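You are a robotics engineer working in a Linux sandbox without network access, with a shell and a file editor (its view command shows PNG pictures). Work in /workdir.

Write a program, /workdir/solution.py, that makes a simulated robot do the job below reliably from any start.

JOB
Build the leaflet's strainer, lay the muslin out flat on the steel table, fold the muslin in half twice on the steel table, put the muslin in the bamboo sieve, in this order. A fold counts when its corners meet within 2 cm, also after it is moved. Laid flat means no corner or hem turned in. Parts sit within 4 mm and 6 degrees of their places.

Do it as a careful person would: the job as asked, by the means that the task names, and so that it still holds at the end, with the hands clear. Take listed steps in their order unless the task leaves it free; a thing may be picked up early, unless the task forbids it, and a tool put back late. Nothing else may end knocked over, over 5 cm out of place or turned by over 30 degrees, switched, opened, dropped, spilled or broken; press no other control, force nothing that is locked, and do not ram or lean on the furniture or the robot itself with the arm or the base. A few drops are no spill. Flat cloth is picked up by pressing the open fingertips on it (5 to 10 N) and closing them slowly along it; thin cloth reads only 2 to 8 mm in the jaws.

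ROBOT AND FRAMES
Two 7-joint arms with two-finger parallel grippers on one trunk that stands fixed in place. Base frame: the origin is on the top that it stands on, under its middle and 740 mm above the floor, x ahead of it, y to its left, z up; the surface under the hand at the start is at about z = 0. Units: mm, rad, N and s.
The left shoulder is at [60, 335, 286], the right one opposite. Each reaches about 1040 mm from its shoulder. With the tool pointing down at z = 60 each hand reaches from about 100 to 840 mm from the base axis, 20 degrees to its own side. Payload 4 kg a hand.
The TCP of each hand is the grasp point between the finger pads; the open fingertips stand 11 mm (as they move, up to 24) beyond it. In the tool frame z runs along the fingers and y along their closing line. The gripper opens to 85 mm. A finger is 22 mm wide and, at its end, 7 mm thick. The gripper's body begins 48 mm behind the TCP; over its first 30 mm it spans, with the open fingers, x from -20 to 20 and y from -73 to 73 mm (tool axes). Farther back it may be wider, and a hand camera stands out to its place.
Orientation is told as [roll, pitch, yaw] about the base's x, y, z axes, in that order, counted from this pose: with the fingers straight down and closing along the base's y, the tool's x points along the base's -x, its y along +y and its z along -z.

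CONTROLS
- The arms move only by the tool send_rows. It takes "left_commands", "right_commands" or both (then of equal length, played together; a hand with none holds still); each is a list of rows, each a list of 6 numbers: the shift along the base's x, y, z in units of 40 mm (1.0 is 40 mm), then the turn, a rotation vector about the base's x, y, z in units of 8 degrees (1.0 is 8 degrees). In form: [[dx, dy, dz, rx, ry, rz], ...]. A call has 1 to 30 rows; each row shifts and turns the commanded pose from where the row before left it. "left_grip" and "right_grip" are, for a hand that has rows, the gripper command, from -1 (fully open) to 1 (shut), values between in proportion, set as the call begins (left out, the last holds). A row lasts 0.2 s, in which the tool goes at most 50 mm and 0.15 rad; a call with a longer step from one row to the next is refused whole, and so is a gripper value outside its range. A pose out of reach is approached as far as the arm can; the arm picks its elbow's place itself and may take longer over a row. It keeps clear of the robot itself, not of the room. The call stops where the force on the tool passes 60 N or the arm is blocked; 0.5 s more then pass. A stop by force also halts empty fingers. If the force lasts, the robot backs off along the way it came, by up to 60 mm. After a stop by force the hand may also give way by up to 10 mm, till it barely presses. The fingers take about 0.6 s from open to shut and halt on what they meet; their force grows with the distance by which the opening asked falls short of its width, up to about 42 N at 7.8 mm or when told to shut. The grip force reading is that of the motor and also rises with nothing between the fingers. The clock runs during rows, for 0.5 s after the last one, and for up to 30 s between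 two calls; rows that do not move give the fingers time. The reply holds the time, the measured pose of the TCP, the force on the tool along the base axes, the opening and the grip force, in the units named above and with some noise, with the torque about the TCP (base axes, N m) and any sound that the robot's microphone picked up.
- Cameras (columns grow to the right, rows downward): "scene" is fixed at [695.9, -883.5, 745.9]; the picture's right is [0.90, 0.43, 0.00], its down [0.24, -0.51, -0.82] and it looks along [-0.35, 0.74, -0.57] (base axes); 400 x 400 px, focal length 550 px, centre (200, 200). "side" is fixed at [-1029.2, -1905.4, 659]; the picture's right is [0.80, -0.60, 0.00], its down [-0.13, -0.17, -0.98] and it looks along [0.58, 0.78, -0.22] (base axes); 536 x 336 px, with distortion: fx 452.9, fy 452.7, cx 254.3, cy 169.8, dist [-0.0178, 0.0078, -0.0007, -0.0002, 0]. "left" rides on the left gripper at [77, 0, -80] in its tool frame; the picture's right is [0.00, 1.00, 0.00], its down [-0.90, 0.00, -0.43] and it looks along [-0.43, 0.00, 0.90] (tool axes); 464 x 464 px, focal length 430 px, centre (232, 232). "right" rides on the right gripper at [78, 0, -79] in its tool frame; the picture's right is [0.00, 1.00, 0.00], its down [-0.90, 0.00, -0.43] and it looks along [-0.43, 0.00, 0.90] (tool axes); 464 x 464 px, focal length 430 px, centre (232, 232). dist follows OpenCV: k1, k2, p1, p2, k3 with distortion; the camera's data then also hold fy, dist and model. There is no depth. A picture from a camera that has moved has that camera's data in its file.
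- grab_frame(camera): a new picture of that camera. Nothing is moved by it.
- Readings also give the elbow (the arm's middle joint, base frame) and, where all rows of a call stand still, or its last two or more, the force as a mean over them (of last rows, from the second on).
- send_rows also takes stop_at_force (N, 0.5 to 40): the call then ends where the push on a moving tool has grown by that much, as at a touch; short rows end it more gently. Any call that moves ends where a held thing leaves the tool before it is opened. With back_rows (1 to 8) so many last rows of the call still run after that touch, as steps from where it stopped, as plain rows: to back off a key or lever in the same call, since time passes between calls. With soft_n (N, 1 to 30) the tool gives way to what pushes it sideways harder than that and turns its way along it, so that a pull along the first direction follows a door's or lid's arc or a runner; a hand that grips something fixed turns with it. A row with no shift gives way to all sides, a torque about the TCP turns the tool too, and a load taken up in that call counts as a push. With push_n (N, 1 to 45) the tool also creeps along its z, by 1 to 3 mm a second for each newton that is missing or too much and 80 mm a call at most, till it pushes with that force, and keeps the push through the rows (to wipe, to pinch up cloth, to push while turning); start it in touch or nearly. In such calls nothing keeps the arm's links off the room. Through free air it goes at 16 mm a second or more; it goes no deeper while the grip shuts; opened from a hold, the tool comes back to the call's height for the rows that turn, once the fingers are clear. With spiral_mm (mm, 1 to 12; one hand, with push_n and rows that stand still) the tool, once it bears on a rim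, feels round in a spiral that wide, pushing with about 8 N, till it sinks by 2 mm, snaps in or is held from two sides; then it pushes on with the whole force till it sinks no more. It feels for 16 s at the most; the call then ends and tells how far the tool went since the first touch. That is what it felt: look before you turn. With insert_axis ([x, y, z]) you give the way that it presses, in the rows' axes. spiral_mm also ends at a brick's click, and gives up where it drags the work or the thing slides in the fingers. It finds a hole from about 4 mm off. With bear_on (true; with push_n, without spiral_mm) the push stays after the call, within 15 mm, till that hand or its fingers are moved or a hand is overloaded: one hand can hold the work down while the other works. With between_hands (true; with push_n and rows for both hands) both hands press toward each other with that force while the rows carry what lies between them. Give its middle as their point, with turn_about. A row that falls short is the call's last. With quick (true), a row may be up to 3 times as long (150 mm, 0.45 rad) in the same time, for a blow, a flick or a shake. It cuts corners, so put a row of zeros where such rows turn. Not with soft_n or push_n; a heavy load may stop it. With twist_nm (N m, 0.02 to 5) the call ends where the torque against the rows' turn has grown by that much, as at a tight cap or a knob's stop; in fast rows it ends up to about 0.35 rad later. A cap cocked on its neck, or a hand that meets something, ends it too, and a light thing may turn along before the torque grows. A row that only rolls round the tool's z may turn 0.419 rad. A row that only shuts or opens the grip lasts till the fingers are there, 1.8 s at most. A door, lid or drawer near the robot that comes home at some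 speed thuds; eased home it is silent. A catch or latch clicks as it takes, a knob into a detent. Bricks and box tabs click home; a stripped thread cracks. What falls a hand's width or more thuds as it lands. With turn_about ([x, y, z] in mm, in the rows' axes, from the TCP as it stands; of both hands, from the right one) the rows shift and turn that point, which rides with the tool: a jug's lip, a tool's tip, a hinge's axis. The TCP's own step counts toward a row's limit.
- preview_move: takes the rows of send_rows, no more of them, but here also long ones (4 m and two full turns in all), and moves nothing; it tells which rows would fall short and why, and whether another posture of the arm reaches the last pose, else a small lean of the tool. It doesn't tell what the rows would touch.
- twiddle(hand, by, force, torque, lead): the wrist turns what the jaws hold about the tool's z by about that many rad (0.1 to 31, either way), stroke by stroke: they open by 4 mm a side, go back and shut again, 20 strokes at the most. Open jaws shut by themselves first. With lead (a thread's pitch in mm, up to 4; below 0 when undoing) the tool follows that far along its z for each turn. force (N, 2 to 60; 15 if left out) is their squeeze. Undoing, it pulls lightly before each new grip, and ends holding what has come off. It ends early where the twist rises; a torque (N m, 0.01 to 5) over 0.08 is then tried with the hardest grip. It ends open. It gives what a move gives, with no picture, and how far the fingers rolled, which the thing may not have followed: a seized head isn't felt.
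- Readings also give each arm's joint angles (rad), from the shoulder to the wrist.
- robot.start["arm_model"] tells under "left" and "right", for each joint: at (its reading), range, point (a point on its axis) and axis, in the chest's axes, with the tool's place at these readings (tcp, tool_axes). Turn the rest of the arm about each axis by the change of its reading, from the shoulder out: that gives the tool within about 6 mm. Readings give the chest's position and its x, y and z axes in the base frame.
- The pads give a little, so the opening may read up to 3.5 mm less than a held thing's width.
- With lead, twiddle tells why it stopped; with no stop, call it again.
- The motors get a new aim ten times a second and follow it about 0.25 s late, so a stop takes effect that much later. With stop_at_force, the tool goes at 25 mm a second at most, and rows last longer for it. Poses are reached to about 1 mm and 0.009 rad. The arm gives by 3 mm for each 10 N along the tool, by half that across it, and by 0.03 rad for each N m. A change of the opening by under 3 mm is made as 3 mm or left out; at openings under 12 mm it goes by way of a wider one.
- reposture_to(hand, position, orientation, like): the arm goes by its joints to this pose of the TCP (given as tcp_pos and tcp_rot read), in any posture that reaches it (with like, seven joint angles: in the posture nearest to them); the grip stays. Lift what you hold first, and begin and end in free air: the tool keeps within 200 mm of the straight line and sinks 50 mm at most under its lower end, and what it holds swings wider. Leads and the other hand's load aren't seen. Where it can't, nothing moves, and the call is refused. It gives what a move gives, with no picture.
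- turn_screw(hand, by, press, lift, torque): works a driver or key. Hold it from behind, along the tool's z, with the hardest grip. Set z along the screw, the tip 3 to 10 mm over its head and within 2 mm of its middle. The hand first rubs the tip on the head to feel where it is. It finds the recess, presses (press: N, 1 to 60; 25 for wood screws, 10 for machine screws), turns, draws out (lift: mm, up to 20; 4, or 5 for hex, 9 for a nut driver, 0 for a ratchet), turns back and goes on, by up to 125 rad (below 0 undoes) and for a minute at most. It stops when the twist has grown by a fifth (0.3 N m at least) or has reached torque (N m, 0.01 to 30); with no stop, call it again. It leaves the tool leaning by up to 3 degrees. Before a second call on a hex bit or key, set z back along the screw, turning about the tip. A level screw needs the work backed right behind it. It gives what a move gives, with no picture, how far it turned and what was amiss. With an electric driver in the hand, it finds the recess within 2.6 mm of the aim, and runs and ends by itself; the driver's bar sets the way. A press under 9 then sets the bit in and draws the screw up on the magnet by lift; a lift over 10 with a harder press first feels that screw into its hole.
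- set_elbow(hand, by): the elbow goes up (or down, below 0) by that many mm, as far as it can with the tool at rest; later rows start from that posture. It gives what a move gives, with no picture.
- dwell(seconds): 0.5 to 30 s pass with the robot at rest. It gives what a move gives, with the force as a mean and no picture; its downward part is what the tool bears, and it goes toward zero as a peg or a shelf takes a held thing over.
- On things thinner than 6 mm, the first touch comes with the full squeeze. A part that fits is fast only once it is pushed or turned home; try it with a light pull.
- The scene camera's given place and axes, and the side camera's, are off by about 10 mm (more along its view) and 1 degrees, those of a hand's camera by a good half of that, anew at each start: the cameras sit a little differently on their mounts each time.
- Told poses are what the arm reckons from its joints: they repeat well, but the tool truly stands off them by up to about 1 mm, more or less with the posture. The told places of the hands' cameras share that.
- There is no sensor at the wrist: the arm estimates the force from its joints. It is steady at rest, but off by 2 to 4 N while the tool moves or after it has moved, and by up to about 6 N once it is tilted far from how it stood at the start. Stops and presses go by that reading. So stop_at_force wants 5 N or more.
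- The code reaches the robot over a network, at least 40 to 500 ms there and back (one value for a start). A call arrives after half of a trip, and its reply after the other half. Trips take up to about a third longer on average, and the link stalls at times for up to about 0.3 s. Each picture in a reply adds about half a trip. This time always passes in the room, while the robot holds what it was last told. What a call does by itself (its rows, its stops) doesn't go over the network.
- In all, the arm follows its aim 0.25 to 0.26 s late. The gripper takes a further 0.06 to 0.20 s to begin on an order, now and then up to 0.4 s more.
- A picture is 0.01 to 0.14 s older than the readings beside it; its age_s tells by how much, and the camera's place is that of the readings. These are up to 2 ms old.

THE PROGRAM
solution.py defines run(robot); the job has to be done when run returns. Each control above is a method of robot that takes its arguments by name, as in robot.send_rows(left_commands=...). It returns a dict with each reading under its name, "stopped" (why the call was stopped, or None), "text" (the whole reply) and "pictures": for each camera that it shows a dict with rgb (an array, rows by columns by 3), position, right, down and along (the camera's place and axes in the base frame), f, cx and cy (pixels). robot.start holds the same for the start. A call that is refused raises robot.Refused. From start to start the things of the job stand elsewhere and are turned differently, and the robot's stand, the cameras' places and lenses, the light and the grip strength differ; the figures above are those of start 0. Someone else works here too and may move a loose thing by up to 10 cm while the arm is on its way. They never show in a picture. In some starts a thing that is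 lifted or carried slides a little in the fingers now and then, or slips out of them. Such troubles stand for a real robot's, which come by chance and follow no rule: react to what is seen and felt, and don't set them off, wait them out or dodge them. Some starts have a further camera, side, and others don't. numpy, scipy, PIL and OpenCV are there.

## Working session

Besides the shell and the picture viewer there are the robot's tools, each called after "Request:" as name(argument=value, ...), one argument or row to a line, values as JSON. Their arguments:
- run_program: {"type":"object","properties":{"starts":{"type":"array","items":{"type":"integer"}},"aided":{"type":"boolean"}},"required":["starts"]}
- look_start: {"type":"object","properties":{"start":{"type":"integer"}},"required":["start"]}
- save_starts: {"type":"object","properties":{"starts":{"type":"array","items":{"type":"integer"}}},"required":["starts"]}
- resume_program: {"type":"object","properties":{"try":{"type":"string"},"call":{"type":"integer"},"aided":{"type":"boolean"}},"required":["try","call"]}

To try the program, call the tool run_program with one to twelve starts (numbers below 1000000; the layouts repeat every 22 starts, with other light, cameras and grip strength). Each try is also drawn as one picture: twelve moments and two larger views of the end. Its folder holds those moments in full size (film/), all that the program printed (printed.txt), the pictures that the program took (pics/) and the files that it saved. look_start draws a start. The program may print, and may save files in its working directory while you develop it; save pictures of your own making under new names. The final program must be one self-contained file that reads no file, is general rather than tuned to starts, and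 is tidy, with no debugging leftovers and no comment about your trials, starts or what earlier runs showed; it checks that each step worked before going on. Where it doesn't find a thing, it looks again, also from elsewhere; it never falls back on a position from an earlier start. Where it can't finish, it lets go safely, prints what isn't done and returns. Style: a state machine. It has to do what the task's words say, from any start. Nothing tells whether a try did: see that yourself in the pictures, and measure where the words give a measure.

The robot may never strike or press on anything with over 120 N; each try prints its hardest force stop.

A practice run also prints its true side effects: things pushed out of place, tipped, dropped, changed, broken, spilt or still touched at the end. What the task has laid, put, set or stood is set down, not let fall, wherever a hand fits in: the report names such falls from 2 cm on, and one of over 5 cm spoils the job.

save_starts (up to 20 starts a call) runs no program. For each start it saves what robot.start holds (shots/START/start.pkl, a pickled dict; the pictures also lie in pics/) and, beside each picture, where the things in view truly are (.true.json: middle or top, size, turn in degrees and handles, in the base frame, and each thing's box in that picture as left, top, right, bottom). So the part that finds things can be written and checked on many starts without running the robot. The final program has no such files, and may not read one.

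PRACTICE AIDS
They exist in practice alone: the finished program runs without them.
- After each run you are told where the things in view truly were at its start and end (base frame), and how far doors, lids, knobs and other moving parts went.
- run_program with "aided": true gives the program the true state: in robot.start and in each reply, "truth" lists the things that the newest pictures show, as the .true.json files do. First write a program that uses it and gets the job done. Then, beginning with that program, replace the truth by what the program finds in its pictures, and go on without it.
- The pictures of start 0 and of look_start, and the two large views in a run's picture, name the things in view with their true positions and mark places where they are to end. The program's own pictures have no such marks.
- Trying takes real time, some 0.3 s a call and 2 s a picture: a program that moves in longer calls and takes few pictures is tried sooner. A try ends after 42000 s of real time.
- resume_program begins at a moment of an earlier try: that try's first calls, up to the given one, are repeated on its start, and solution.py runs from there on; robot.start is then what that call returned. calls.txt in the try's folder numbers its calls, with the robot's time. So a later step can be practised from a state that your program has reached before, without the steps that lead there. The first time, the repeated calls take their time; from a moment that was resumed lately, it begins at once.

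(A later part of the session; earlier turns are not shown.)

```bash
cd /workdir && cat src/70_job.py src/shim.py; cat tools/mk.sh tmp/r_full.py tmp/r.py tmp/x.py
```

```text
# ---------------------------------------------------------------- the state machine

State = Enum("State", "SURVEY INSPECT ADD_BATTEN ADD_SIEVE ASSESS SPREAD SMOOTH TURN_OVER SHIFT FOLD STOW VERIFY DONE")


class Job:
    """Each state's action gives the next state. A setback leads to the state's fallback, which looks again."""

    def __init__(self, robot):
        self.robot, self.room = robot, Room()
        self.arms = Arms(robot, self.room)
        self.strainer = Strainer(self.arms, self.room)
        self.muslin = None
        self.built = self.laid_flat = self.stowed = False
        # For each state: its action, its fallback, and how often it may be entered.
        self.states = {
            State.SURVEY: (self.survey, State.SURVEY, 3),
            State.INSPECT: (self.inspect, State.INSPECT, 36),
            State.ADD_BATTEN: (self.add_batten, State.INSPECT, 16),
            State.ADD_SIEVE: (self.add_sieve, State.INSPECT, 8),
            State.ASSESS: (self.assess, State.ASSESS, 90),
            State.SPREAD: (self.spread, State.ASSESS, 25),
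            State.SMOOTH: (self.smooth, State.ASSESS, 30),
            State.TURN_OVER: (self.turn_over, State.ASSESS, 10),
            State.SHIFT: (self.shift, State.ASSESS, 10),
            State.FOLD: (self.fold, State.ASSESS, 14),
            State.STOW: (self.stow, State.ASSESS, 8),
            State.VERIFY: (self.verify, State.ASSESS, 8)}

    def run(self):
        state, entries = State.SURVEY, Counter()
        while state is not State.DONE:
            action, fallback, limit = self.states[state]
            entries[state] += 1
            if entries[state] > limit:
                break
            note('STATE', state.name)
            try:
                state = action()
            except OutOfReach as setback:
                note('SETBACK', setback)
                print(f"{state.name}: {setback}")
                state = State.SHIFT
            except (Setback, self.robot.Refused) as setback:
                note('SETBACK', setback)
                print(f"{state.name}: {setback}")
                state = fallback
                with suppress(Setback, self.robot.Refused):
                    self.arms.settle()
        with suppress(Setback, self.robot.Refused):
            self.arms.settle()
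            self.arms.park(*HANDS)
        print("Done." if state is State.DONE else "Not done: " + ", ".join(self.steps_left()) + ".")

    def steps_left(self):
        steps = {"building the strainer": self.built, "laying the muslin out flat": self.laid_flat,
                 "folding the muslin twice": self.laid_flat and self.muslin.folds == 2, "putting the muslin in the sieve": False}
        return [step for step, done in steps.items() if not done]

    def survey(self):
        self.strainer.survey()
        return State.INSPECT

    def inspect(self):
        strainer = self.strainer
        strainer.inspect_pan()
        note('pan', strainer.pan.pose, [(p.pose, round(p.match, 2)) for k in SEATS for p in strainer.parts[k]], true('pan'), true('sieve'))
        self.built = not strainer.free_seats(SIEVE)
        if not self.built:
            return State.ADD_BATTEN if strainer.free_seats(BATTEN) and not strainer.parts[SIEVE] else State.ADD_SIEVE
        self.muslin = self.muslin or Muslin(self.arms, self.room)
        keep(self)
        return State.VERIFY if self.stowed else State.ASSESS

    def add_batten(self):
        self.strainer.add(BATTEN)
        return State.INSPECT

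    def add_sieve(self):
        self.strainer.add(SIEVE)
        return State.INSPECT

    def assess(self):
        """Looks at the muslin and chooses what it needs. After a fold that has gone wrong it is spread out anew."""
        muslin = self.muslin
        muslin.look()
        if muslin.is_in_shape():
            if muslin.is_neat() or muslin.folds:
                self.laid_flat = True
                note('FLAT', muslin.folds)
                return State.STOW if muslin.folds == 2 else State.FOLD
            if muslin.yields_to_smoothing():
                return State.SMOOTH
            if not muslin.folds and muslin.cover > 0.89:
                return State.TURN_OVER
        if muslin.folds and V.get('on'):
            return State.STOW if muslin.folds == 2 else State.FOLD
        muslin.folds = 0
        return State.TURN_OVER if muslin.cover > 0.5 and muslin.sound_hems() else State.SPREAD

    def spread(self):
        self.muslin.spread()
        return State.ASSESS

    def smooth(self):
        self.muslin.smooth()
        return State.ASSESS

    def turn_over(self):
        self.muslin.turn_over()
        return State.ASSESS

    def shift(self):
        self.muslin.shift()
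        return State.ASSESS

    def fold(self):
        self.muslin.fold()
        return State.ASSESS

    def stow(self):
        self.strainer.inspect_pan()
        if not self.strainer.free_seats(SIEVE):
            self.muslin.stow(self.strainer.parts[SIEVE][0])
            self.stowed = True
        return State.VERIFY if V.get('on') else State.INSPECT

    def verify(self):
        self.stowed = self.muslin.lies_in(self.strainer.parts[SIEVE][0])
        if not self.stowed and not V.get('on'):
            raise Setback("the muslin does not lie wholly in the sieve")
        return State.DONE


def run(robot):
    Job(robot).run()

# ---- practice shim
import re, pickle, time, builtins, traceback, sys
np.set_printoptions(precision=1,suppress=True,linewidth=250)
_f=open('log.txt','w'); _T0=time.time()
class Spy:
    n=0; t=0; truth={}
    def __init__(s,r):
        s.r=r; s.Refused=r.Refused; s.start=r.start
        if 'left_tcp_pos' not in s.start: s.start=r.dwell(seconds=0.5)
        s.last=s.start
    def __getattr__(s,name):
        def call(**k):
            r=getattr(s.r,name)(**k); Spy.n+=1
            if r.get('truth'): Spy.truth=r['truth']
            if name=='grab_frame':
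                fr=sys._getframe(1).f_locals.get('self')
                pickle.dump(dict(r,arms={a:b for a,b in s.last.items() if a!='pictures'},mounts=getattr(fr,'mounts',None),casts=getattr(fr,'casts',{})),open(f'p{Spy.n:03d}.pkl','wb'))
            elif 'left_tcp_pos' in r:
                s.last=r; Spy.t=r['t']
                extra=[l for l in r['text'].split('\n') if not l.startswith(('left_','right_','t:','chest','left joints','right joints')) and 'as much as was asked' not in l]
                if extra or name!='send_rows': note('   !',name,str(extra)[:260])
            return r
        return call
def note(*a): builtins.print(f'[{Spy.n} t{Spy.t:.0f} r{time.time()-_T0:.0f}]',*[round(float(x),2) if isinstance(x,(float,np.floating)) else re.sub(r'(\.\d\d)\d+',r'\1',re.sub(r'np.float\d+|array|\n','',str(x))) for x in a],file=_f,flush=True)
def true(name):
    return [(t['centre'],t['yaw'],t['tilt']) if name!='muslin' else (np.array(t['own_corners'],int).tolist(),t['top_z'],t['lies_open'],sorted(round(float(length(np.subtract(a,b)))) for a,b in itertools.combinations(t['own_corners'],2))) for t in Spy.truth if name in t['name'] and 'centre' in t]
def rel(name,poses,way,corners):
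    T=[t['own_corners'] for t in Spy.truth if t['name']=='muslin']
    if not T: return
    C=np.array(T[0]); out=[]
    for h,p in poses.items():
        z=to_base(p,[0,0,-24])[2]*(name=='j'); f=fingertips(p); o=across(way)*np.sign((f-corners.mean(axis=0))@across(way))
        out+=[f"{h[0]}{i}({(q[:2]-f)@way:.0f},{(q[:2]-f)@o:.0f},{q[2]-z:.0f})" for i,q in enumerate(C) if length(q[:2]-f-20*o-(70*way if name=='m' else 0))<(90 if name=='m' else 75)]
    note('rel',name,*out)
def snap(arms,name,poses,way,corners):
    if Spy.truth:
        for h in poses: arms.look(h)
        note(name,true('muslin')); rel(name[0],poses,way,corners)
def keep(job):
    arms,S,room=job.arms,job.strainer,job.room; note('BUILT')
    pickle.dump(dict(mounts=arms.mounts,casts=arms.casts,leaflet=S.leaflet.pose,pan=S.pan.pose,sieve=S.parts[SIEVE][0].pose,table=(room.wall,room.right_edge,room.left_edge)),open('state.pk','wb'))
V=dict(on=1,hem=180,f1=1,f2=0)
#!/bin/bash
cd /workdir; cat src/[1-7]*.py src/shim.py "$@" > solution.py; python3 -c "import solution"
V.update(hem=0,f1=0,f2=1)
def run(robot):
  try:
    k=int(np.sum(robot.start['pictures']['scene']['rgb'][::50,::50]))
    V.update([dict(f1=0,f2=1,hem=0),dict(f1=1,f2=0,hem=180),dict(f1=0,f2=1,hem=0),dict(f1=1,f2=0,hem=0),dict(f1=1,f2=0,hem=180)][k%5]); note('VAR',V)
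    job=Job(Spy(robot)); a,f,n=job.states[State.ASSESS]; job.states[State.ASSESS]=(a,f,10); job.run()
  except Exception as e: note(traceback.format_exc()); print('EXC',e)
def body(job,M):
    C=np.array(true('muslin')[0][0])[:,:2]; M.way=unit(C.mean(axis=0)-M.place); M.folds=1
    xfold(M,-1,(3,4)); M.look()
def shot(M,name,poses,way,corners):
    for h in HANDS: M.arms.look(h)
    rel(name,poses,way,corners)
def xfold(M,pick=0,watch=()):
    A=M.arms; options=[]
    for k in (1,3) if M.folds else range(4):
        corners=np.roll(M.outline.corners,-k,axis=0); way=direction(edge_pose(*corners[:2])[YAW])
        side=int(np.sign(across(way)@M.way))*M.folds
        cost,course=plan_edge(M.room,folding(corners,side))
        options.append((cost+3*(not M.folds and way@M.way<0.7),course,corners,way,side))
    if pick<0: C=np.array(true('muslin')[0][0])[:,:2]; options=[o for o in options if (C[2]-C[1])@o[3]>0]
    _,course,corners,way,side=sorted(options,key=lambda o:o[0])[pick]; note('FOLD',[o[0] for o in options],[p[3:] for p in course[0].values()],[p[3:] for p in course[-1].values()])
    far=corners[:1:-1]
    pinchers=[h for h in HANDS if side and (fingertips(course[0][h])-corners.mean(axis=0))@M.way<0]; clampers=[h for h in HANDS if h not in pinchers]
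    M.hover(course[0],30 if side else 38); shot(M,'B',course[0],way,corners[:2])
    if pinchers: M.pinch({h:course[0][h] for h in pinchers})
    def near(p):
        A.look('left'); A.look('right'); C=np.array(true('muslin')[0][0])[:,:2]; d=length(C-p); return C[d<d.min()+10].mean(axis=0)
    if side:
        h=clampers[0]; t=fingertips(course[0][h])-9*way; d=near(t)-t; note('FOLD drift',d)
        for k in (0,1): course[k][h]=course[k][h]+pose(*d)
    A.move({h:course[0][h] for h in clampers},step=20,rest=2); A.grip(clampers,0); note('pinched',[A.opening(h) for h in HANDS])
    M.follow(course[1:2],18); shot(M,'j',course[1],way,corners[:2])
    j=2
    for k in watch: M.follow(course[j:k+1],18,despite_slips=True); shot(M,f'w{k}',course[-1],way,far); j=k+1
    if side:
        t=fingertips(course[-1][h])+9*way+8*M.way; d=near(t)-t; note('FOLD drift',d); course=[moved(c,d,1) for c in course]
    M.follow(course[j:],18,despite_slips=True); shot(M,'e',course[-1],way,far)
    A.grip(HANDS,16); A.shift(HANDS,(0,0,70),step=12,rest=2); shot(M,'u',course[-1],way,far)
    if not M.folds: M.way=way
    M.folds,M.place=M.folds+1,halved(corners).mean(axis=0)
def begin(robot):
    job=restore(Spy(robot)); M=job.muslin; M.look()
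    C=np.array(true('muslin')[0][0])[:,:2]; M.way=unit(C[1]+C[2]-C[0]-C[3]); return job,M
def run(robot):
  try: body(*begin(robot))
  except Exception as e: note(traceback.format_exc()); print('EXC',e)
```

```bash
cd /workdir && cat src/50_strainer.py; cat tools/st.py tmp/st.py tools/x.sh tools/pk.py; ls -d */ ; ls tries | tail -5
```

```text
# ---------------------------------------------------------------- the strainer

# Where the leaflet puts the parts, in the pan's frame.
SEATS = {BATTEN: (pose(0, -55, 66), pose(0, 55, 66)), SIEVE: (pose(0, 0, 83),)}
GRIPPED_WIDTH = {"batten": (12, 22), "sieve": (4.5, 11)}
BATTEN_LIES = ((BATTEN, 0), (BATTEN_OVERTURNED, 0), (BATTEN_ON_ITS_SIDE, 0), (BATTEN_ON_ITS_SIDE, 180), (BATTEN_ASLANT, 0))
PART_OPENING = 32
TOPPLING_LEAN = 46
# Views of the table (x, y, yaw, tilt), for the left and the right camera together.
LOOKOUTS = (((510, 290, 150, 0), (400, -280, 240, 10)), ((240, 270, 150, 25), (330, -20, 270, 10)))
MORE_LOOKOUTS = (((560, 200, 210, 0), (200, -250, 210, 30)), ((220, 60, 180, 25), (530, -400, 180, 0)))


def lookout(x, y, yaw, tilt):
    return eye_pose((x, y, 0), 540, yaw, tilt)


def holds_of(shape):
    """The ways to grip a part, as the hand's pose in its frame."""
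    for flip, pitch in itertools.product((0, 180), (0, 10, -10, 20, -20, 28, -28)):
        tips = 24 * np.cos(np.radians(pitch)) + 11 * abs(np.sin(np.radians(pitch)))
        if shape is BATTEN:
            yield from (pose(x, 0, tips + 3, flip, pitch) for x in (0, 20, -20, 40, -40, 70, -70))
        else:
            yield from (pose(*103.5 * direction(wall), tips + 11, wall + 90 + flip, pitch) for wall in range(0, 360, 90))


def balls_of(thing, holder):
    """Balls along a part's lower edges, in the frame of the hand that holds it."""
    x, y, _ = thing.shape.size / 2 - 8
    points = [(a, b, 12) for a in np.linspace(-x, x, 7) for b in np.linspace(-y, y, int(y / 30) + 2)]
    return np.column_stack([to_local(holder, to_base(thing.pose, points)), np.full(len(points), 12)])


class Strainer:
    """Finds the pan, the battens and the sieve, and puts them together."""

    def __init__(self, arms, room):
        self.arms, self.room = arms, room
        self.pan = self.leaflet = None
        self.parts = {BATTEN: [], SIEVE: []}

    def sweep(self, lookouts):
        return [view for pair in lookouts
                for view in self.arms.look_from({hand: lookout(*where) for hand, where in zip(HANDS, pair)})]

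    def survey(self):
        """Learns how the cameras sit, from the pan and the sieve, and where the leaflet and the table's edges are."""
        arms = self.arms
        for hand, where in zip(HANDS, LOOKOUTS[0]):
            arms.mounts[hand][:] = 0
            arms.reposture(hand, lookout(*where))
        views = self.sweep(LOOKOUTS)
        marks = candidates(SIEVE, views, count=1) + candidates(PAN, views, count=1)
        if len(marks) < 2:
            raise Setback("the pan or the sieve is not in view")
        for turn, distance in ((-80, 340), (0, 440), (80, 340)):
            views += arms.look_from({
                hand: arms.viewpoint(hand, at_height(mark.pose, mark.shape.size[2]), distance,
                                     180 + SIDE[hand] * turn + np.arange(-30, 31, 15), (0, 12, 25, 35))
                for hand, mark in zip(HANDS, marks)})
        fit(marks, views, (26, 20, 14, 7, 4, 3), MOUNT_PLAY)
        if min(mark.match for mark in marks) < 0.7:
            raise Setback("the pictures of the pan and the sieve do not agree")
        self.pan = marks[1]
        arms.casts = {hand: np.median([view.cast for view in views if view.hand == hand], axis=0) for hand in HANDS}
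        self.leaflet = find_leaflet(views) or find_leaflet(views + self.sweep(MORE_LOOKOUTS))
        if self.leaflet is None:
            raise Setback("the leaflet is not in view")
        table = find_table(views, self.leaflet)
        if table is None:
            raise Setback("the steel table is not in view")
        self.room.wall, self.room.right_edge, self.room.left_edge = table
        self.room.things = [self.leaflet, self.pan]

    def inspect_pan(self):
        """Measures the pan and whatever lies on it."""
        self.arms.park("left")
        top = at_height(self.pan.pose, 75)
        views = [self.arms.look_at("right", top - [0, 45, 0], 370, [270], [tilt]) for tilt in (0, 52)]
        for view in views:
            view.mount = view.mount.copy()
        for shape in (SIEVE, BATTEN):
            found = find(shape, views, SEATS[shape][0][2], ANYHOW)
            self.parts[shape] = [part for part in found if part.pose[2] > 40 and length(part.pose[:2] - top[:2]) < 110]
            if self.parts[SIEVE]:
                break
        pan, uppermost = Thing(PAN, self.pan.pose.copy()), self.parts[SIEVE] or self.parts[BATTEN]
        fit([pan], [view.without(uppermost) for view in views], (9, 5, 3), AIM_PLAY)
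        for part in uppermost:
            fit([part], views, (6, 4, 3))
        note('panfit', pan.pose, pan.seen, pan.match)
        if pan.match < 0.55 or length(pan.pose - self.pan.pose) > 12:
            self.pan = (candidates(PAN, self.sweep(LOOKOUTS), count=1) or [self.pan])[0]
            raise Setback("the pan is not where it was")
        self.pan = pan
        self.update_room()

    def find_loose_parts(self):
        """Looks over the table for the parts that are not on the pan."""
        views, loose = [], {}
        for lookouts in (LOOKOUTS, MORE_LOOKOUTS):
            for view in self.sweep(lookouts):
                for solid in (self.leaflet.solids(8)[0], self.pan.solids(18)[0]):
                    view.hide(solid)
                views.append(view)
            loose = {shape: find(shape, views)[:len(seats) - len(self.parts[shape])] for shape, seats in SEATS.items()}
            if all(len(self.parts[shape] + loose[shape]) == len(seats) for shape, seats in SEATS.items()):
                break
        for shape in SEATS:
            self.parts[shape] += loose[shape]
        self.update_room()

    def update_room(self):
        self.room.things = [self.leaflet, self.pan] + self.parts[BATTEN] + self.parts[SIEVE]

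    def sits(self, part, seat):
        off = part.pose - placed(self.pan.pose, seat)
        return length(off[:2]) < 3 and abs(off[2]) < 3.5 and abs(wrap(off[3], part.shape.period)) < 3

    def free_seats(self, shape):
        return [seat for seat in SEATS[shape] if not any(self.sits(part, seat) for part in self.parts[shape])]

    def plan(self, part, seat, hands=HANDS):
        """The easiest way to bring the part to its seat: the cost, the hand, its hold and the seat, turned to suit."""
        def cost(hand, p, ignore):
            tight = max(0, 8 - self.room.clearance(hand_balls(p, PART_OPENING), ignore))
            return max(strain(hand, p), strain(hand, p + pose(z=max(40, 140 - p[2])))) ** 3 + tight / 8

        plans = []
        for hand, hold in itertools.product(hands, holds_of(part.shape)):
            pick = unwound(hand, placed(part.pose, hold))
            awkward = cost(hand, pick, [part]) + abs(hold[4]) / 200 + abs(hold[0]) / 150 * (part.shape is BATTEN)
            for turned in (seat - pose(yaw=hold[3]), seat - pose(yaw=hold[3] + 180)):
                put = unwound(hand, placed(placed(self.pan.pose, turned), hold))
                plans.append((awkward + cost(hand, put, [part, self.pan] + self.parts[BATTEN]) + abs(put[3] - pick[3]) / 900,
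                              hand, hold, turned))
        return min(plans, key=lambda plan: plan[0])

    def add(self, shape):
        """Puts one more part of this shape in its place."""
        self.find_loose_parts()
        seats = self.free_seats(shape)
        parts = [part for part in self.parts[shape] if not any(self.sits(part, seat) for seat in SEATS[shape])]
        if not parts:
            raise Setback(f"no loose {shape.name} is in view")
        pairings = [[(part, self.plan(part, seat)) for part, seat in zip(parts, order)] for order in itertools.permutations(seats)]
        pairing = min(pairings, key=lambda pairs: sum(plan[0] for _, plan in pairs))
        part, (_, hand, hold, seat) = min(pairing, key=lambda pair: pair[0].pose[0] - 10 * pair[0].pose[2])
        self.arms.park(OTHER[hand])
        self.examine(hand, part)
        if part.shape is not shape:
            return self.tip_over(part)
        if shape is BATTEN and self.room.clearance(hand_balls(placed(part.pose, hold), PART_OPENING), [part, self.pan]) < 1:
            return self.drag_clear(hand, part)
        grasp = self.pick(hand, part, hold)
        try:
            self.seat(hand, part, grasp, seat)
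        except Slipped:
            raise
        except Setback:
            self.put_back(hand, part, grasp)
            raise

    def examine(self, hand, part):
        """Measures a part from close by and, for a batten, tells from aside which way up it lies."""
        lies = BATTEN_LIES if part.shape is BATTEN else [(part.shape, 0)]
        guesses, matches = [Thing(shape, part.pose + pose(yaw=turn)) for shape, turn in lies], 0
        views = [self.arms.look_at(hand, part.pose[:3], 330, part.pose[YAW] + np.array([60, 90, 120, 240, 270, 300]), tilts)
                 for tilts in [(45, 35)] * (part.shape is BATTEN) + [(0, 12, 25)]]
        for chosen in (views[:1], views[-1:], views, views[-1:]):
            for guess in guesses:
                fit([guess], chosen)
            matches += len(chosen) * np.array([guess.match for guess in guesses])
        note('examine', matches * 100, true('batten'))
        best = guesses[matches.argmax()]
        part.shape, part.pose = best.shape, best.pose
        if best.match < 0.5:
            raise Setback(f"the {part.shape.name} is not where it was")

    def drag_clear(self, hand, batten):
        """Slides a batten away from what lies too close beside it for the fingers."""
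        side = max((1, -1), key=lambda side: self.room.distances(to_base(batten.pose, [[0, 30 * side, 12]]), [batten])[0])
        presses = [unwound(hand, holding(placed(placed(batten.pose, pose(z=17, roll=-15 * side)), pose(yaw=flip))))
                   for flip in (0, 180)]
        self.arms.drag(hand, min(presses, key=lambda p: strain(hand, p)), 30 * side * across(direction(batten.pose[YAW])))

    def plan_tipping(self, batten):
        """The easiest way to stand a batten on its edge in a free place: the hand, its hold and its leaning pose."""
        room, (_, bar, (_, top)) = self.room, batten.shape.boxes[0]
        edge, footprint = pose(0, -batten.shape.size[1] / 2), between(np.array([-150, -12, 12]), [135, -12, 12], 19)
        places = Grid((room.wall - 380, room.left_edge - 310), (room.wall - 50, room.left_edge - 50), 40).points
        plans = []
        for place, yaw in itertools.product(places.reshape(-1, 2), range(0, 360, 30)):
            points = to_base(pose(*place, 0, yaw), footprint)
            if min(room.distances(points, [batten]).min(), room.left_edge - points[:, 1].max()) > 40:
                for hand, flip in itertools.product(HANDS, (0, 180)):
                    hold = pose(0, np.mean(bar), top + 15, flip)
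                    grasp = unwound(hand, placed(batten.pose, hold))
                    leaning = unwound(hand, placed(pose(*place, 0, yaw, 0, TOPPLING_LEAN), seen_from(edge, hold)))
                    cost = awkwardness(room, {hand: leaning}, [batten]) + strain(hand, grasp) ** 4
                    plans.append((cost + length(leaning - grasp) / 900, hand, hold, leaning))
        if not plans:
            raise Setback("there is no room for setting a batten upright")
        note('tip over', min(plans, key=lambda plan: plan[0]))
        return min(plans, key=lambda plan: plan[0])[1:]

    def tip_over(self, batten):
        """Gives a batten a quarter turn towards upright: leans it past its balance and lets it topple."""
        arms, (hand, hold, leaning) = self.arms, self.plan_tipping(batten)
        arms.park(OTHER[hand])
        grasp = self.pick(hand, batten, hold)
        self.carry(hand, batten, grasp, leaning + pose(z=110))
        arms.move({hand: leaning + pose(z=12)}, step=25)
        arms.move({hand: leaning}, step=3, stop_at_force=8)
        arms.grip([hand], arms.opening(hand) + 7, rest=1)
        arms.move({hand: [placed(arms.pose(hand), pose(z=back)) for back in (5, 10, 15, 20)]})
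        arms.shift([hand], (0, 0, 100), step=25)

    def pick(self, hand, part, hold):
        arms = self.arms
        grasp = unwound(hand, placed(part.pose, hold))
        arms.travel({hand: grasp + pose(z=75)}, PART_OPENING)
        close_up = Thing(part.shape, part.pose.copy(), pose(4, 4, 0.01, 2, 0.01, 0.01))
        fit([close_up], [arms.look(hand)], (6, 4, 3))
        note('close up', close_up.seen, close_up.match)
        if close_up.match < 0.4 or length(close_up.pose - part.pose) > 10:
            raise Setback(f"the {part.shape.name} is not where it was")
        arms.move({hand: grasp + pose(z=40)}, rest=0)
        if arms.move({hand: grasp}, step=5, stop_at_force=12):
            raise Setback(f"the fingers met something above the {part.shape.name}")
        arms.grip([hand], 0, rest=1)
        self.check_grip(hand, part)
        return grasp

    def check_grip(self, hand, part):
        low, high = GRIPPED_WIDTH[part.shape.name]
        if not low < self.arms.opening(hand) < high:
            raise Slipped(f"the {part.shape.name} is not between the fingers")

    def carry(self, hand, part, grasp, goal):
        arms = self.arms
        up = arms.pose(hand)
        up[2] = max(goal[2], up[2] + 30)
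        arms.move({hand: up}, step=35)
        arms.move(arms.route({hand: goal}, load=balls_of(part, grasp), ignore=[part]), step=35, rest=2)
        self.check_grip(hand, part)
        arms.check_arrival({hand: goal})

    def measure_held(self, hand, part, grasp):
        """Looks with the other camera where the held part and the pan under it are."""
        arms, watcher = self.arms, OTHER[hand]
        expected = placed(arms.pose(hand), seen_from(grasp, part.pose))
        view = arms.look_at(watcher, at_height(expected, 110), 420, [180 + 90 * SIDE[watcher]], [45])
        arms.park(watcher)
        along = direction(arms.pose(hand)[3])
        slides = [(other.pose - expected)[:2] @ along for other in candidates(part.shape, [view], expected[2])]
        play = pose(*(0.1 + 20 * np.abs(along)), 3, 0.05, 5, 5 if part.shape is SIEVE else 0.01)
        guesses = [Thing(part.shape, expected + pose(*slide * along), play)
                   for slide in [0] + slides if abs(slide) < 110]
        for guess in guesses:
            fit([guess], [view], (16, 10, 5, 3))
        held = max(guesses, key=lambda guess: guess.match)
        for solid in held.solids():
            view.hide(solid)
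        pan = Thing(PAN, self.pan.pose.copy(), pose(3, 4, 0.01, 0.05, 0.01, 0.01))
        fit([pan], [view], (6, 4, 3))
        pan.pose[1:] = self.pan.pose[1:]
        note('held', [(g.pose, round(g.match, 2)) for g in guesses], 'expected', expected, 'pan', pan.pose[:2], pan.match, true('sieve'))
        if pan.match < 0.35 or held.match < 0.45:
            raise Setback(f"the pan or the held {part.shape.name} is not where it was")
        return held, pan

    def seat(self, hand, part, grasp, seat):
        """Lowers the part into its seat, and feels for the notches if it stops short of them."""
        arms = self.arms
        hover = placed(placed(self.pan.pose, seat), seen_from(part.pose, grasp)) + pose(z=50)
        self.carry(hand, part, grasp, unwound(hand, hover))
        held, pan = self.measure_held(hand, part, grasp)
        goal = placed(placed(pan.pose, seat), seen_from(held.pose, arms.pose(hand)))
        goal[3] = arms.pose(hand)[3] + wrap(goal[3] - arms.pose(hand)[3])
        for above in (22, 14):
            arms.move({hand: goal + pose(z=above)}, step=15)
        arms.check_arrival({hand: goal + pose(z=above)})
        touched = arms.move({hand: goal - pose(z=2)}, step=3, stop_at_force=8)
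        note('touched', hand, goal, touched, arms.pose(hand) - goal, arms.force(hand), true('sieve'))
        if part.shape is BATTEN and arms.pose(hand)[2] > goal[2] + 3:
            arms.shift([hand], (0, 0, 0), push_n=8, spiral_mm=4, insert_axis=[0, 0, -1])
            note('spiral', arms.pose(hand) - goal, true('sieve'))
        self.let_go(hand)

    def put_back(self, hand, part, grasp):
        self.arms.park(OTHER[hand])
        self.carry(hand, part, grasp, grasp + pose(z=110))
        self.arms.move({hand: grasp + pose(z=20)})
        self.arms.move({hand: grasp}, step=4, stop_at_force=9)
        self.let_go(hand)

    def let_go(self, hand):
        self.arms.grip([hand], PART_OPENING, rest=1)
        self.arms.shift([hand], (0, 0, 70), step=25)
# writes tmp/st.py: restore(robot) for the given run dirs (picked by the true leaflet + mounts are per start, so key on joint/time)
import sys,pickle,numpy as np,re
out={}
for d in sys.argv[1:]:
    d,call=d.split(':')
    st=pickle.load(open(f'runs/{d}/state.pk','rb'))
    t=float([l for l in open(f'runs/{d}/calls.txt') if l.startswith(call+' ')][0].split()[1])
    cv=lambda v:{k:cv(x) for k,x in v.items()} if isinstance(v,dict) else np.array(v).tolist()
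    out[t]=cv(st)
open('tmp/st.py','w').write(f'STATES={out!r}\n'+'''
def restore(robot):
    st=STATES[min(STATES,key=lambda t:abs(t-robot.r.start.get('t',robot.start['t']-1)))]
    pickle.dump(st,open('state.pk','wb'))
    job=Job(robot); room,arms,S=job.room,job.arms,job.strainer; room.wall,room.right_edge,room.left_edge=st['table']
    room.things=[Thing(s,np.array(st[s.name])) for s in (LEAFLET,PAN,SIEVE)]
    arms.mounts={h:np.array(m) for h,m in st['mounts'].items()}; arms.casts={h:np.array(m) for h,m in st.get('casts',{}).items()}
    arms.last_yaw={h:unwound(h,arms.pose(h))[3] for h in HANDS}
    S.leaflet,S.pan=room.things[:2]; S.parts[SIEVE]=room.things[2:]; job.muslin=Muslin(arms,room)
    job.states[State.SURVEY]=(lambda:State.ASSESS,None,1)
    return job
''')
STATES={366.0: {'mounts': {'left': [12.399102502680307, 0.47743356694017264, -0.6231221583635194, -0.01257703693477681, -0.179304891524518, 0.1107002867346214], 'right': [6.3985617262931935, 4.850485899139758, -10.99300263014125, 0.1741500525718466, 0.3337380676601512, 0.8710156216994666]}, 'casts': {'left': [0.9803947326466971, 1.0, 1.016128685406095], 'right': [0.9540873975903711, 1.0, 1.0575976837366112]}, 'leaflet': [515.0, -188.0, 0.0, 1.5, 26.0, 0.0], 'pan': [341.1215091853945, -371.1297363692642, -0.0001114377972664075, -0.18893625877967718, -0.0004453165904118641, 0.0013688485333666002], 'sieve': [340.8923417739332, -371.8909415164848, 83.6194773165228, -0.35401550452091796, -0.018088163278552935, -0.002214010680207072], 'table': [731.0, -506.0, 400.0]}, 458.0: {'mounts': {'left': [12.399102502680307, 0.47743356694017264, -0.6231221583635194, -0.01257703693477681, -0.179304891524518, 0.1107002867346214], 'right': [6.3985617262931935, 4.850485899139758, -10.99300263014125, 0.1741500525718466, 0.3337380676601512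, 0.8710156216994666]}, 'casts': {'left': [0.9803947326466971, 1.0, 1.016128685406095], 'right': [0.9540873975903711, 1.0, 1.0575976837366112]}, 'leaflet': [515.0, -188.0, 0.0, 1.5, 26.0, 0.0], 'pan': [341.1215091853945, -371.1297363692642, -0.0001114377972664075, -0.18893625877967718, -0.0004453165904118641, 0.0013688485333666002], 'sieve': [340.8923417739332, -371.8909415164848, 83.6194773165228, -0.35401550452091796, -0.018088163278552935, -0.002214010680207072], 'table': [731.0, -506.0, 400.0]}}

def restore(robot):
    st=STATES[min(STATES,key=lambda t:abs(t-robot.r.start.get('t',robot.start['t']-1)))]
    pickle.dump(st,open('state.pk','wb'))
    job=Job(robot); room,arms,S=job.room,job.arms,job.strainer; room.wall,room.right_edge,room.left_edge=st['table']
    room.things=[Thing(s,np.array(st[s.name])) for s in (LEAFLET,PAN,SIEVE)]
    arms.mounts={h:np.array(m) for h,m in st['mounts'].items()}; arms.casts={h:np.array(m) for h,m in st.get('casts',{}).items()}
    arms.last_yaw={h:unwound(h,arms.pose(h))[3] for h in HANDS}
    S.leaflet,S.pan=room.things[:2]; S.parts[SIEVE]=room.things[2:]; job.muslin=Muslin(arms,room)
    job.states[State.SURVEY]=(lambda:State.ASSESS,None,1)
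    return job
#!/bin/bash
cd /workdir; date +%T; grep "rel \|pinched\|FOLD\|Error\|SETB" $(ls -d runs/* | tail -1)/log.txt | sed -E 's/ r[0-9]+\]/]/' | sed -E 's/^(.{60}).{40,}(.{160})$/\1...\2/'
d=$(ls -d runs/* | tail -1); f=""; for n in $(grep "rel [^b]" $d/log.txt | sed -E 's/^\[([0-9]+) .*/\1/'); do f="$f $(printf "$d/p%03d.pkl $d/p%03d.pkl" $((n-1)) $n)"; done; python3 tools/pk.py ${1:-4} ${2:-0.7} $f
import sys,pickle,cv2,numpy as np,glob,os
sys.path.insert(0,'tools')
from mont import mont
cols=int(sys.argv[1]); sc=float(sys.argv[2]); names=sys.argv[3:]
ims=[]
for n in names:
    r=pickle.load(open(n,'rb'))
    cam,p=list(r['pictures'].items())[0]
    im=cv2.resize(p['rgb'],None,fx=sc,fy=sc,interpolation=cv2.INTER_CUBIC if sc>1 else cv2.INTER_AREA)
    for t in r.get('truth') or []:
        for i,c in enumerate(t.get('own_corners',[])):
            d=np.array(c)-p['position']; z=d@p['along']
            if z>0: cv2.circle(im,(int(sc*(p['cx']+p['f']*(d@p['right'])/z)),int(sc*(p['cy']+p['f']*(d@p['down'])/z))),4,[(255,0,0),(0,200,0),(0,0,255),(255,0,255)][i],1)
    if cam in('left','right'): im=im[::-1,::-1]
    ims.append(im)
mont(ims,cols,'tmp/v.png',[n.split('/')[-2][-7:]+' '+os.path.basename(n)[:-4] for n in names])
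parts/
pics/
runs/
shots/
src/
start0/
tmp/
tools/ls: cannot access 'tries': No such file or directory
```

```bash
cd /workdir && cat tools/fs.py tools/l.sh tools/lib.py tools/t_rig.py tools/ort.py tools/sub.py; sed -n '/def fold(/,/def stow/p' tmp/src_048/65_muslin.py; grep -n "def folding" -A22 tmp/src_048/60_courses.py | head -60
```

```text
# fold summary of a run
import sys,glob,re
for d in sorted(glob.glob(f'/workdir/runs/{sys.argv[1]}*')):
    L=open(d+'/log.txt').read().split('\n'); s='== '+d[-11:]
    for l in L:
        n=l[1:].split(' ')[0]; b=re.sub(r'\s+',' ',l.split('] ',1)[-1])
        if b.startswith('VAR'): s+=' '+re.sub("[{}':,]",'',b[4:])
        elif b.startswith('STATE') and b[6:] in ('TURN_OVER','FOLD','STOW'): print(s); s=f' {n} '+b[6:8]
        elif b.startswith('STATE') and b[6:] in ('SPREAD','SMOOTH','SHIFT'): s+=' '+b[6:8]
        elif b.startswith('FOLD'): s+=b[5]
        elif b.startswith('rel') and b[4] not in (sys.argv[2] if len(sys.argv)>2 else ''): s+=' |'+b[4:].replace(') ',')')
        elif b.startswith('pinched'): s+=' w'+b[9:-1].replace(' ','')
        elif b.startswith('UNREA'): s+=' sX'
        elif b.startswith('LOOK'):
            m=re.findall(r'\[([^\[\]]*)\]',b); t=[int(x) for x in m[-1].split(',')] if ',' in m[-1] else []
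            s+=f' L{b.split()[2]}'+(str([x for x in t if x<200]).replace(' ','') if float(b.split()[2])<.56 and ' FO' in s else '')
        elif b.startswith('END'): s+=' END '+re.findall(r'\[([^\[\]]*)\]',b)[-1].replace(' ','')
        elif b.startswith('SETBACK') and 'pan is' not in b: s+=' !'+b[-22:]
    print(s)
#!/bin/bash
d=$(ls -d /workdir/runs/* | tail -1); [ -n "$1" ] && d=$(ls -d /workdir/runs/$1*); echo $d
sed -E 's/ t[0-9]+ r[0-9]+\]/]/; s/\[\(\[\[.*\]\], /(/' $d/log.txt | grep -v "PAIR\|STATE\|hems\|\] up \|\] j " | cut -c1-200
import glob,pickle,sys,time
sys.path.insert(0,'/workdir/tools')
from mont import mont
for f in sorted(glob.glob('/workdir/src/[1-8]*.py')): exec(compile(open(f).read(),f,'exec'))
np.set_printoptions(precision=1,suppress=True,linewidth=200)
def load(f,mounts):
    r=pickle.load(open(f,'rb')); h,p=list(r['pictures'].items())[0]; a=r['arms']
    v=View(p,h,mounts[h],r.get('casts',{}).get(h)); rr=np.degrees(a[h+'_tcp_rot']); q=pose(*a[h+'_tcp_pos'],*rr[::-1])
    for b in finger_boxes(a[h+'_gripper_width']): v.hide(to_base(q,box_corners(b)))
    v.truth=r.get('truth'); v.arms=a
    return v
def draw(v,things,sc=1):
    im=cv2.resize(v.rgb.astype(np.uint8),None,fx=sc,fy=sc,interpolation=cv2.INTER_CUBIC)
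    m=cv2.resize(v.clear,im.shape[1::-1])==0; im[m]=im[m]//2+np.array([0,60,0],np.uint8)
    for t in things:
        P,_=outline_points(t,v)
        for p in v.project(to_base(t.pose,P)): cv2.circle(im,tuple(int(x) for x in np.clip((p+.5)*sc,-1e4,1e4)),0 if sc<1.5 else 1,(0,255,0),-1)
    return im
def loadp(f):
    r=pickle.load(open(f,'rb')); return load(f,r['mounts'])
def tr(v,name): return [t for t in v.truth if name in t['name'] and 'centre' in t]
def room_of(d):
    st=pickle.load(open(d+'/state.pk','rb')); room=Room(); room.wall,room.right_edge,room.left_edge=st['table']
    room.things=[Thing(s,np.array(st[s.name])) for s in (LEAFLET,PAN,SIEVE)]; return room
def loadc(f,room):
    v=loadp(f); a=v.arms; o=OTHER[v.hand]; q=pose(*a[o+'_tcp_pos'],*np.degrees(a[o+'_tcp_rot'])[::-1])
    for *c,r in hand_balls(q,a[o+'_gripper_width']): v.hide(c+box_corners([(-r,r)]*3)@v.told_axes.T)
    return v
def ortho(views,o,c=None,half=260,cell=1.6):
    c=np.round(o.middle if c is None else c); G=Grid(tuple(c-half),tuple(c+half),cell)
    ms=[(sample(v.balanced,v.project(at_height(G.points,2))),v.from_above(v.warmth,G,2)[1]) for v in views]
    im=ms[0][0]*0.5
    for a,s in ms[::-1]: im[s]=a[s]
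    im=np.clip(im,0,255).astype(np.uint8); P=lambda p:tuple(np.round(G.pixel(p)).astype(int).tolist())
    if o is not None:
        for p in o.points[::2]: cv2.circle(im,P(p),0,(0,255,0),-1)
        for p in o.hidden: cv2.circle(im,P(p),1,(255,128,0),-1)
        for t in o.tips: cv2.line(im,P(t.place),P(t.place+t.outward*(170-t.angle)/3),(255,255,0),1)
    for t in tr(views[0],'muslin') if views[0].truth else []:
        for i,q in enumerate(t.get('own_corners',[])): cv2.circle(im,P(q),4,[(255,0,0),(0,200,0),(0,0,255),(255,0,255)][i],1)
    return im[::-1,::-1].copy()
# dry run of solution.py's muslin actions on logged pictures, with arms that just arrive
import sys,os,glob,time,pickle
os.chdir('/workdir/tmp')
src=open('/workdir/tools/lib.py').read().replace("for f in sorted(glob.glob('/workdir/src/[1-8]*.py'))","for f in ['/workdir/solution.py']")
exec(src)
def note(*a): print(*[round(float(x),2) if isinstance(x,(float,np.floating)) else re.sub(r'np.float64|\n','',str(x))[:60] for x in a])
RNG=np.random.default_rng(int(sys.argv[3]) if len(sys.argv)>3 else 0)
d=glob.glob(f'/workdir/runs/{sys.argv[1]}')[0]; room=room_of(d)
class FR:
    def grab_frame(s,**k): pass
class FA(Arms):
    def __init__(s): s.room=room; s.P=dict(PARKED); s.readings={'stopped':None}; s.robot=FR(); s.rows=0
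    def pose(s,h): return s.P[h].copy()
    def opening(s,h): return 2
    def force(s,h): return np.zeros(3)
    def play(s,paths,*a,**k): s.P.update({h:p[-1] for h,p in paths.items()}); s.rows+=max(map(len,paths.values()))+4
    def travel(s,goals,opening=None): s.move(s.route(goals,opening))
    def look(s,h): return VS[h=='right']
L=[l for l in open(d+'/log.txt') if ' LOOK ' in l]; files=sorted(glob.glob(d+'/p*.pkl')); M=Muslin(FA(),room)
for a in sys.argv[2].split(','):
    j,f,act=a.split(':'); l=L[int(j)]; n=int(l[1:].split()[0]); k=int(l.split('LOOK ')[1].split()[0])
    VS=[loadc(x,room) for x in [x for x in files if int(x.split('/p')[-1][:-4])<=n][-k:]]
    M.outline=find_cloth(VS,room); M.place=M.outline.middle; M.folds=int(f); M.misses=1; M.way=np.array([.6,.8]); t=time.time(); M.arms.rows=0
    getattr(M,act)(*[room.things[2]]*(act=='stow')); print('--',act,'cpu',round(time.time()-t),'robot',M.arms.rows//5)
# ort.py COLS HALF CELL run:lookindex ...
exec(open('/workdir/tools/lib.py').read())
ims=[];lab=[]
for a in sys.argv[4:]:
    d,j=a.split(':'); d=glob.glob(f'/workdir/runs/{d}')[0]; room=room_of(d)
    l=[l for l in open(d+'/log.txt') if ' LOOK ' in l][int(j)]; n=int(l[1:].split()[0]); k=int(l.split('LOOK ')[1].split()[0])
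    VS=[loadc(x,room) for x in [x for x in sorted(glob.glob(d+'/p*.pkl')) if int(x.split('/p')[-1][:-4])<=n][-k:]]
    o=find_cloth(VS,room); ims.append(ortho(VS,o,half=float(sys.argv[2]),cell=float(sys.argv[3]))); lab.append(d[-8:]+':'+str(n))
mont(ims,int(sys.argv[1]),'/workdir/tmp/v.png',lab)
def sub(f,*pairs):
    f='/workdir/src/'+f; s=open(f).read()
    for a,b in pairs:
        assert s.count(a)==1,(f,s.count(a),a)
        s=s.replace(a,b)
    open(f,'w').write(s)
def cut(f,a,b,new):
    f='/workdir/src/'+f; s=open(f).read(); i=s.index(a); j=s.index(b,i) if b else len(s); open(f,'w').write(s[:i]+new+s[j:])
    def fold(self):
        """Lays one edge on the opposite one. The first is the hem that was laid down last, as this undoes its curl."""
        options, stack = [], self.stack
        for k in (1, 3) if self.folds else range(4):
            corners = np.roll(self.outline.corners, -k, axis=0)
            lines = folding(corners, stack)
            if self.folds and V['one']:
                lines = [[max(ends, key=lambda end: end[:2] @ self.way)] for ends in lines]
            cost, course = self.plan_edge(lines)
            options.append((cost + 2 * (unit(corners[0] - corners[3]) @ self.way < 0.7), course, corners))
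        _, course, corners = min(options, key=lambda option: option[0])
        note('FOLD', self.folds, [o[0] for o in options], course and [p[3:] for p in course[0].values()], course and [p[3:] for p in course[-1].values()])
        if course is None:
            raise OutOfReach("the muslin's corners are out of reach")
        far = corners[:1:-1]
        way = direction(edge_pose(*far)[YAW])
        held = self.take_edge(course, corners[:2])
        self.carry(course, 2, -2, 18)
        shift = self.edges(course[-3], far, 60)[1] - held
        course[-3:] = [moved(poses, shift, 1) for poses in course[-3:]]
        self.carry(course, -3, -1, 18)
        down = moved(course[-1], way, np.nan_to_num(self.edges(course[-1], far, stack.flap)[0]))
        self.follow([down], 10, despite_slips=True)
        side = self.side = self.way
        self.folds, self.way, self.place = self.folds + 1, way, halved(corners).mean(axis=0)
        self.lay_edge(down, way, far)
        if self.folds == 2 and V['S'] == 0:
            hand = max(down, key=lambda hand: down[hand][:2] @ side)
            at = levelled(moved({hand: down[hand]}, side, stack.inset - 22), way, stack.flap - 32, 0)
            self.hover(at, 30)
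            self.pinch(at)
            self.arms.shift(at, (0, 0, 10))
            self.let_go(at, 26)
            snap(self.arms, 'crimped', down, way, far)

    def stow(self, sieve):
113:def folding(corners, stack):
114-    """The way of the first two corners over to the other two."""
115-    a, b, c, d = corners
116-    start, span, grip = edge_grip(a, b, stack)
117-    end = placed(edge_pose(d, c), pose(-stack.flap - CREEP))
118-    way = pose(*(end - start)[:3], wrap(end[YAW] - start[YAW]))
119-    arc = ((0.04, 24, 0), (0.25, 76, 0), (0.48, 100, 0), (0.68, 86, 0), (0.88, 45, 5), (1, stack.skim + 6, LAYING_TILT))
120-    return [grip] + [line(start + share * way + pose(z=z, pitch=tilt), span) for share, z, tilt in arc]
121-
122-
123-def halved(corners):
124-    """The corners once the first two lie on the other two, beginning with the crease's ends."""
125-    a, b, c, d = corners
126-    return np.array([(a + d) / 2, (b + c) / 2, c, d]) - CREEP * unit(d - a)
127-
128-
129-def stowing(corners, sieve, turn):
130-    """The way of the folded muslin's first two corners up and into the sieve, with the rest trailing behind them."""
131-    a, b, c, d = corners
132-    start, span, grip = edge_grip(a, b, STACKS[2])
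133-    floor = pose(*sieve[:2], sieve[2] + 4, start[YAW] + wrap(sieve[YAW] + turn - start[YAW]))
134-    end = STACKS[2].flap - length(a + b - c - d) / 4
135-    lift = [placed(start, pose(ahead, 0, z)) for ahead, z in ((4, 45), (50, 130), (90, 190))]
```

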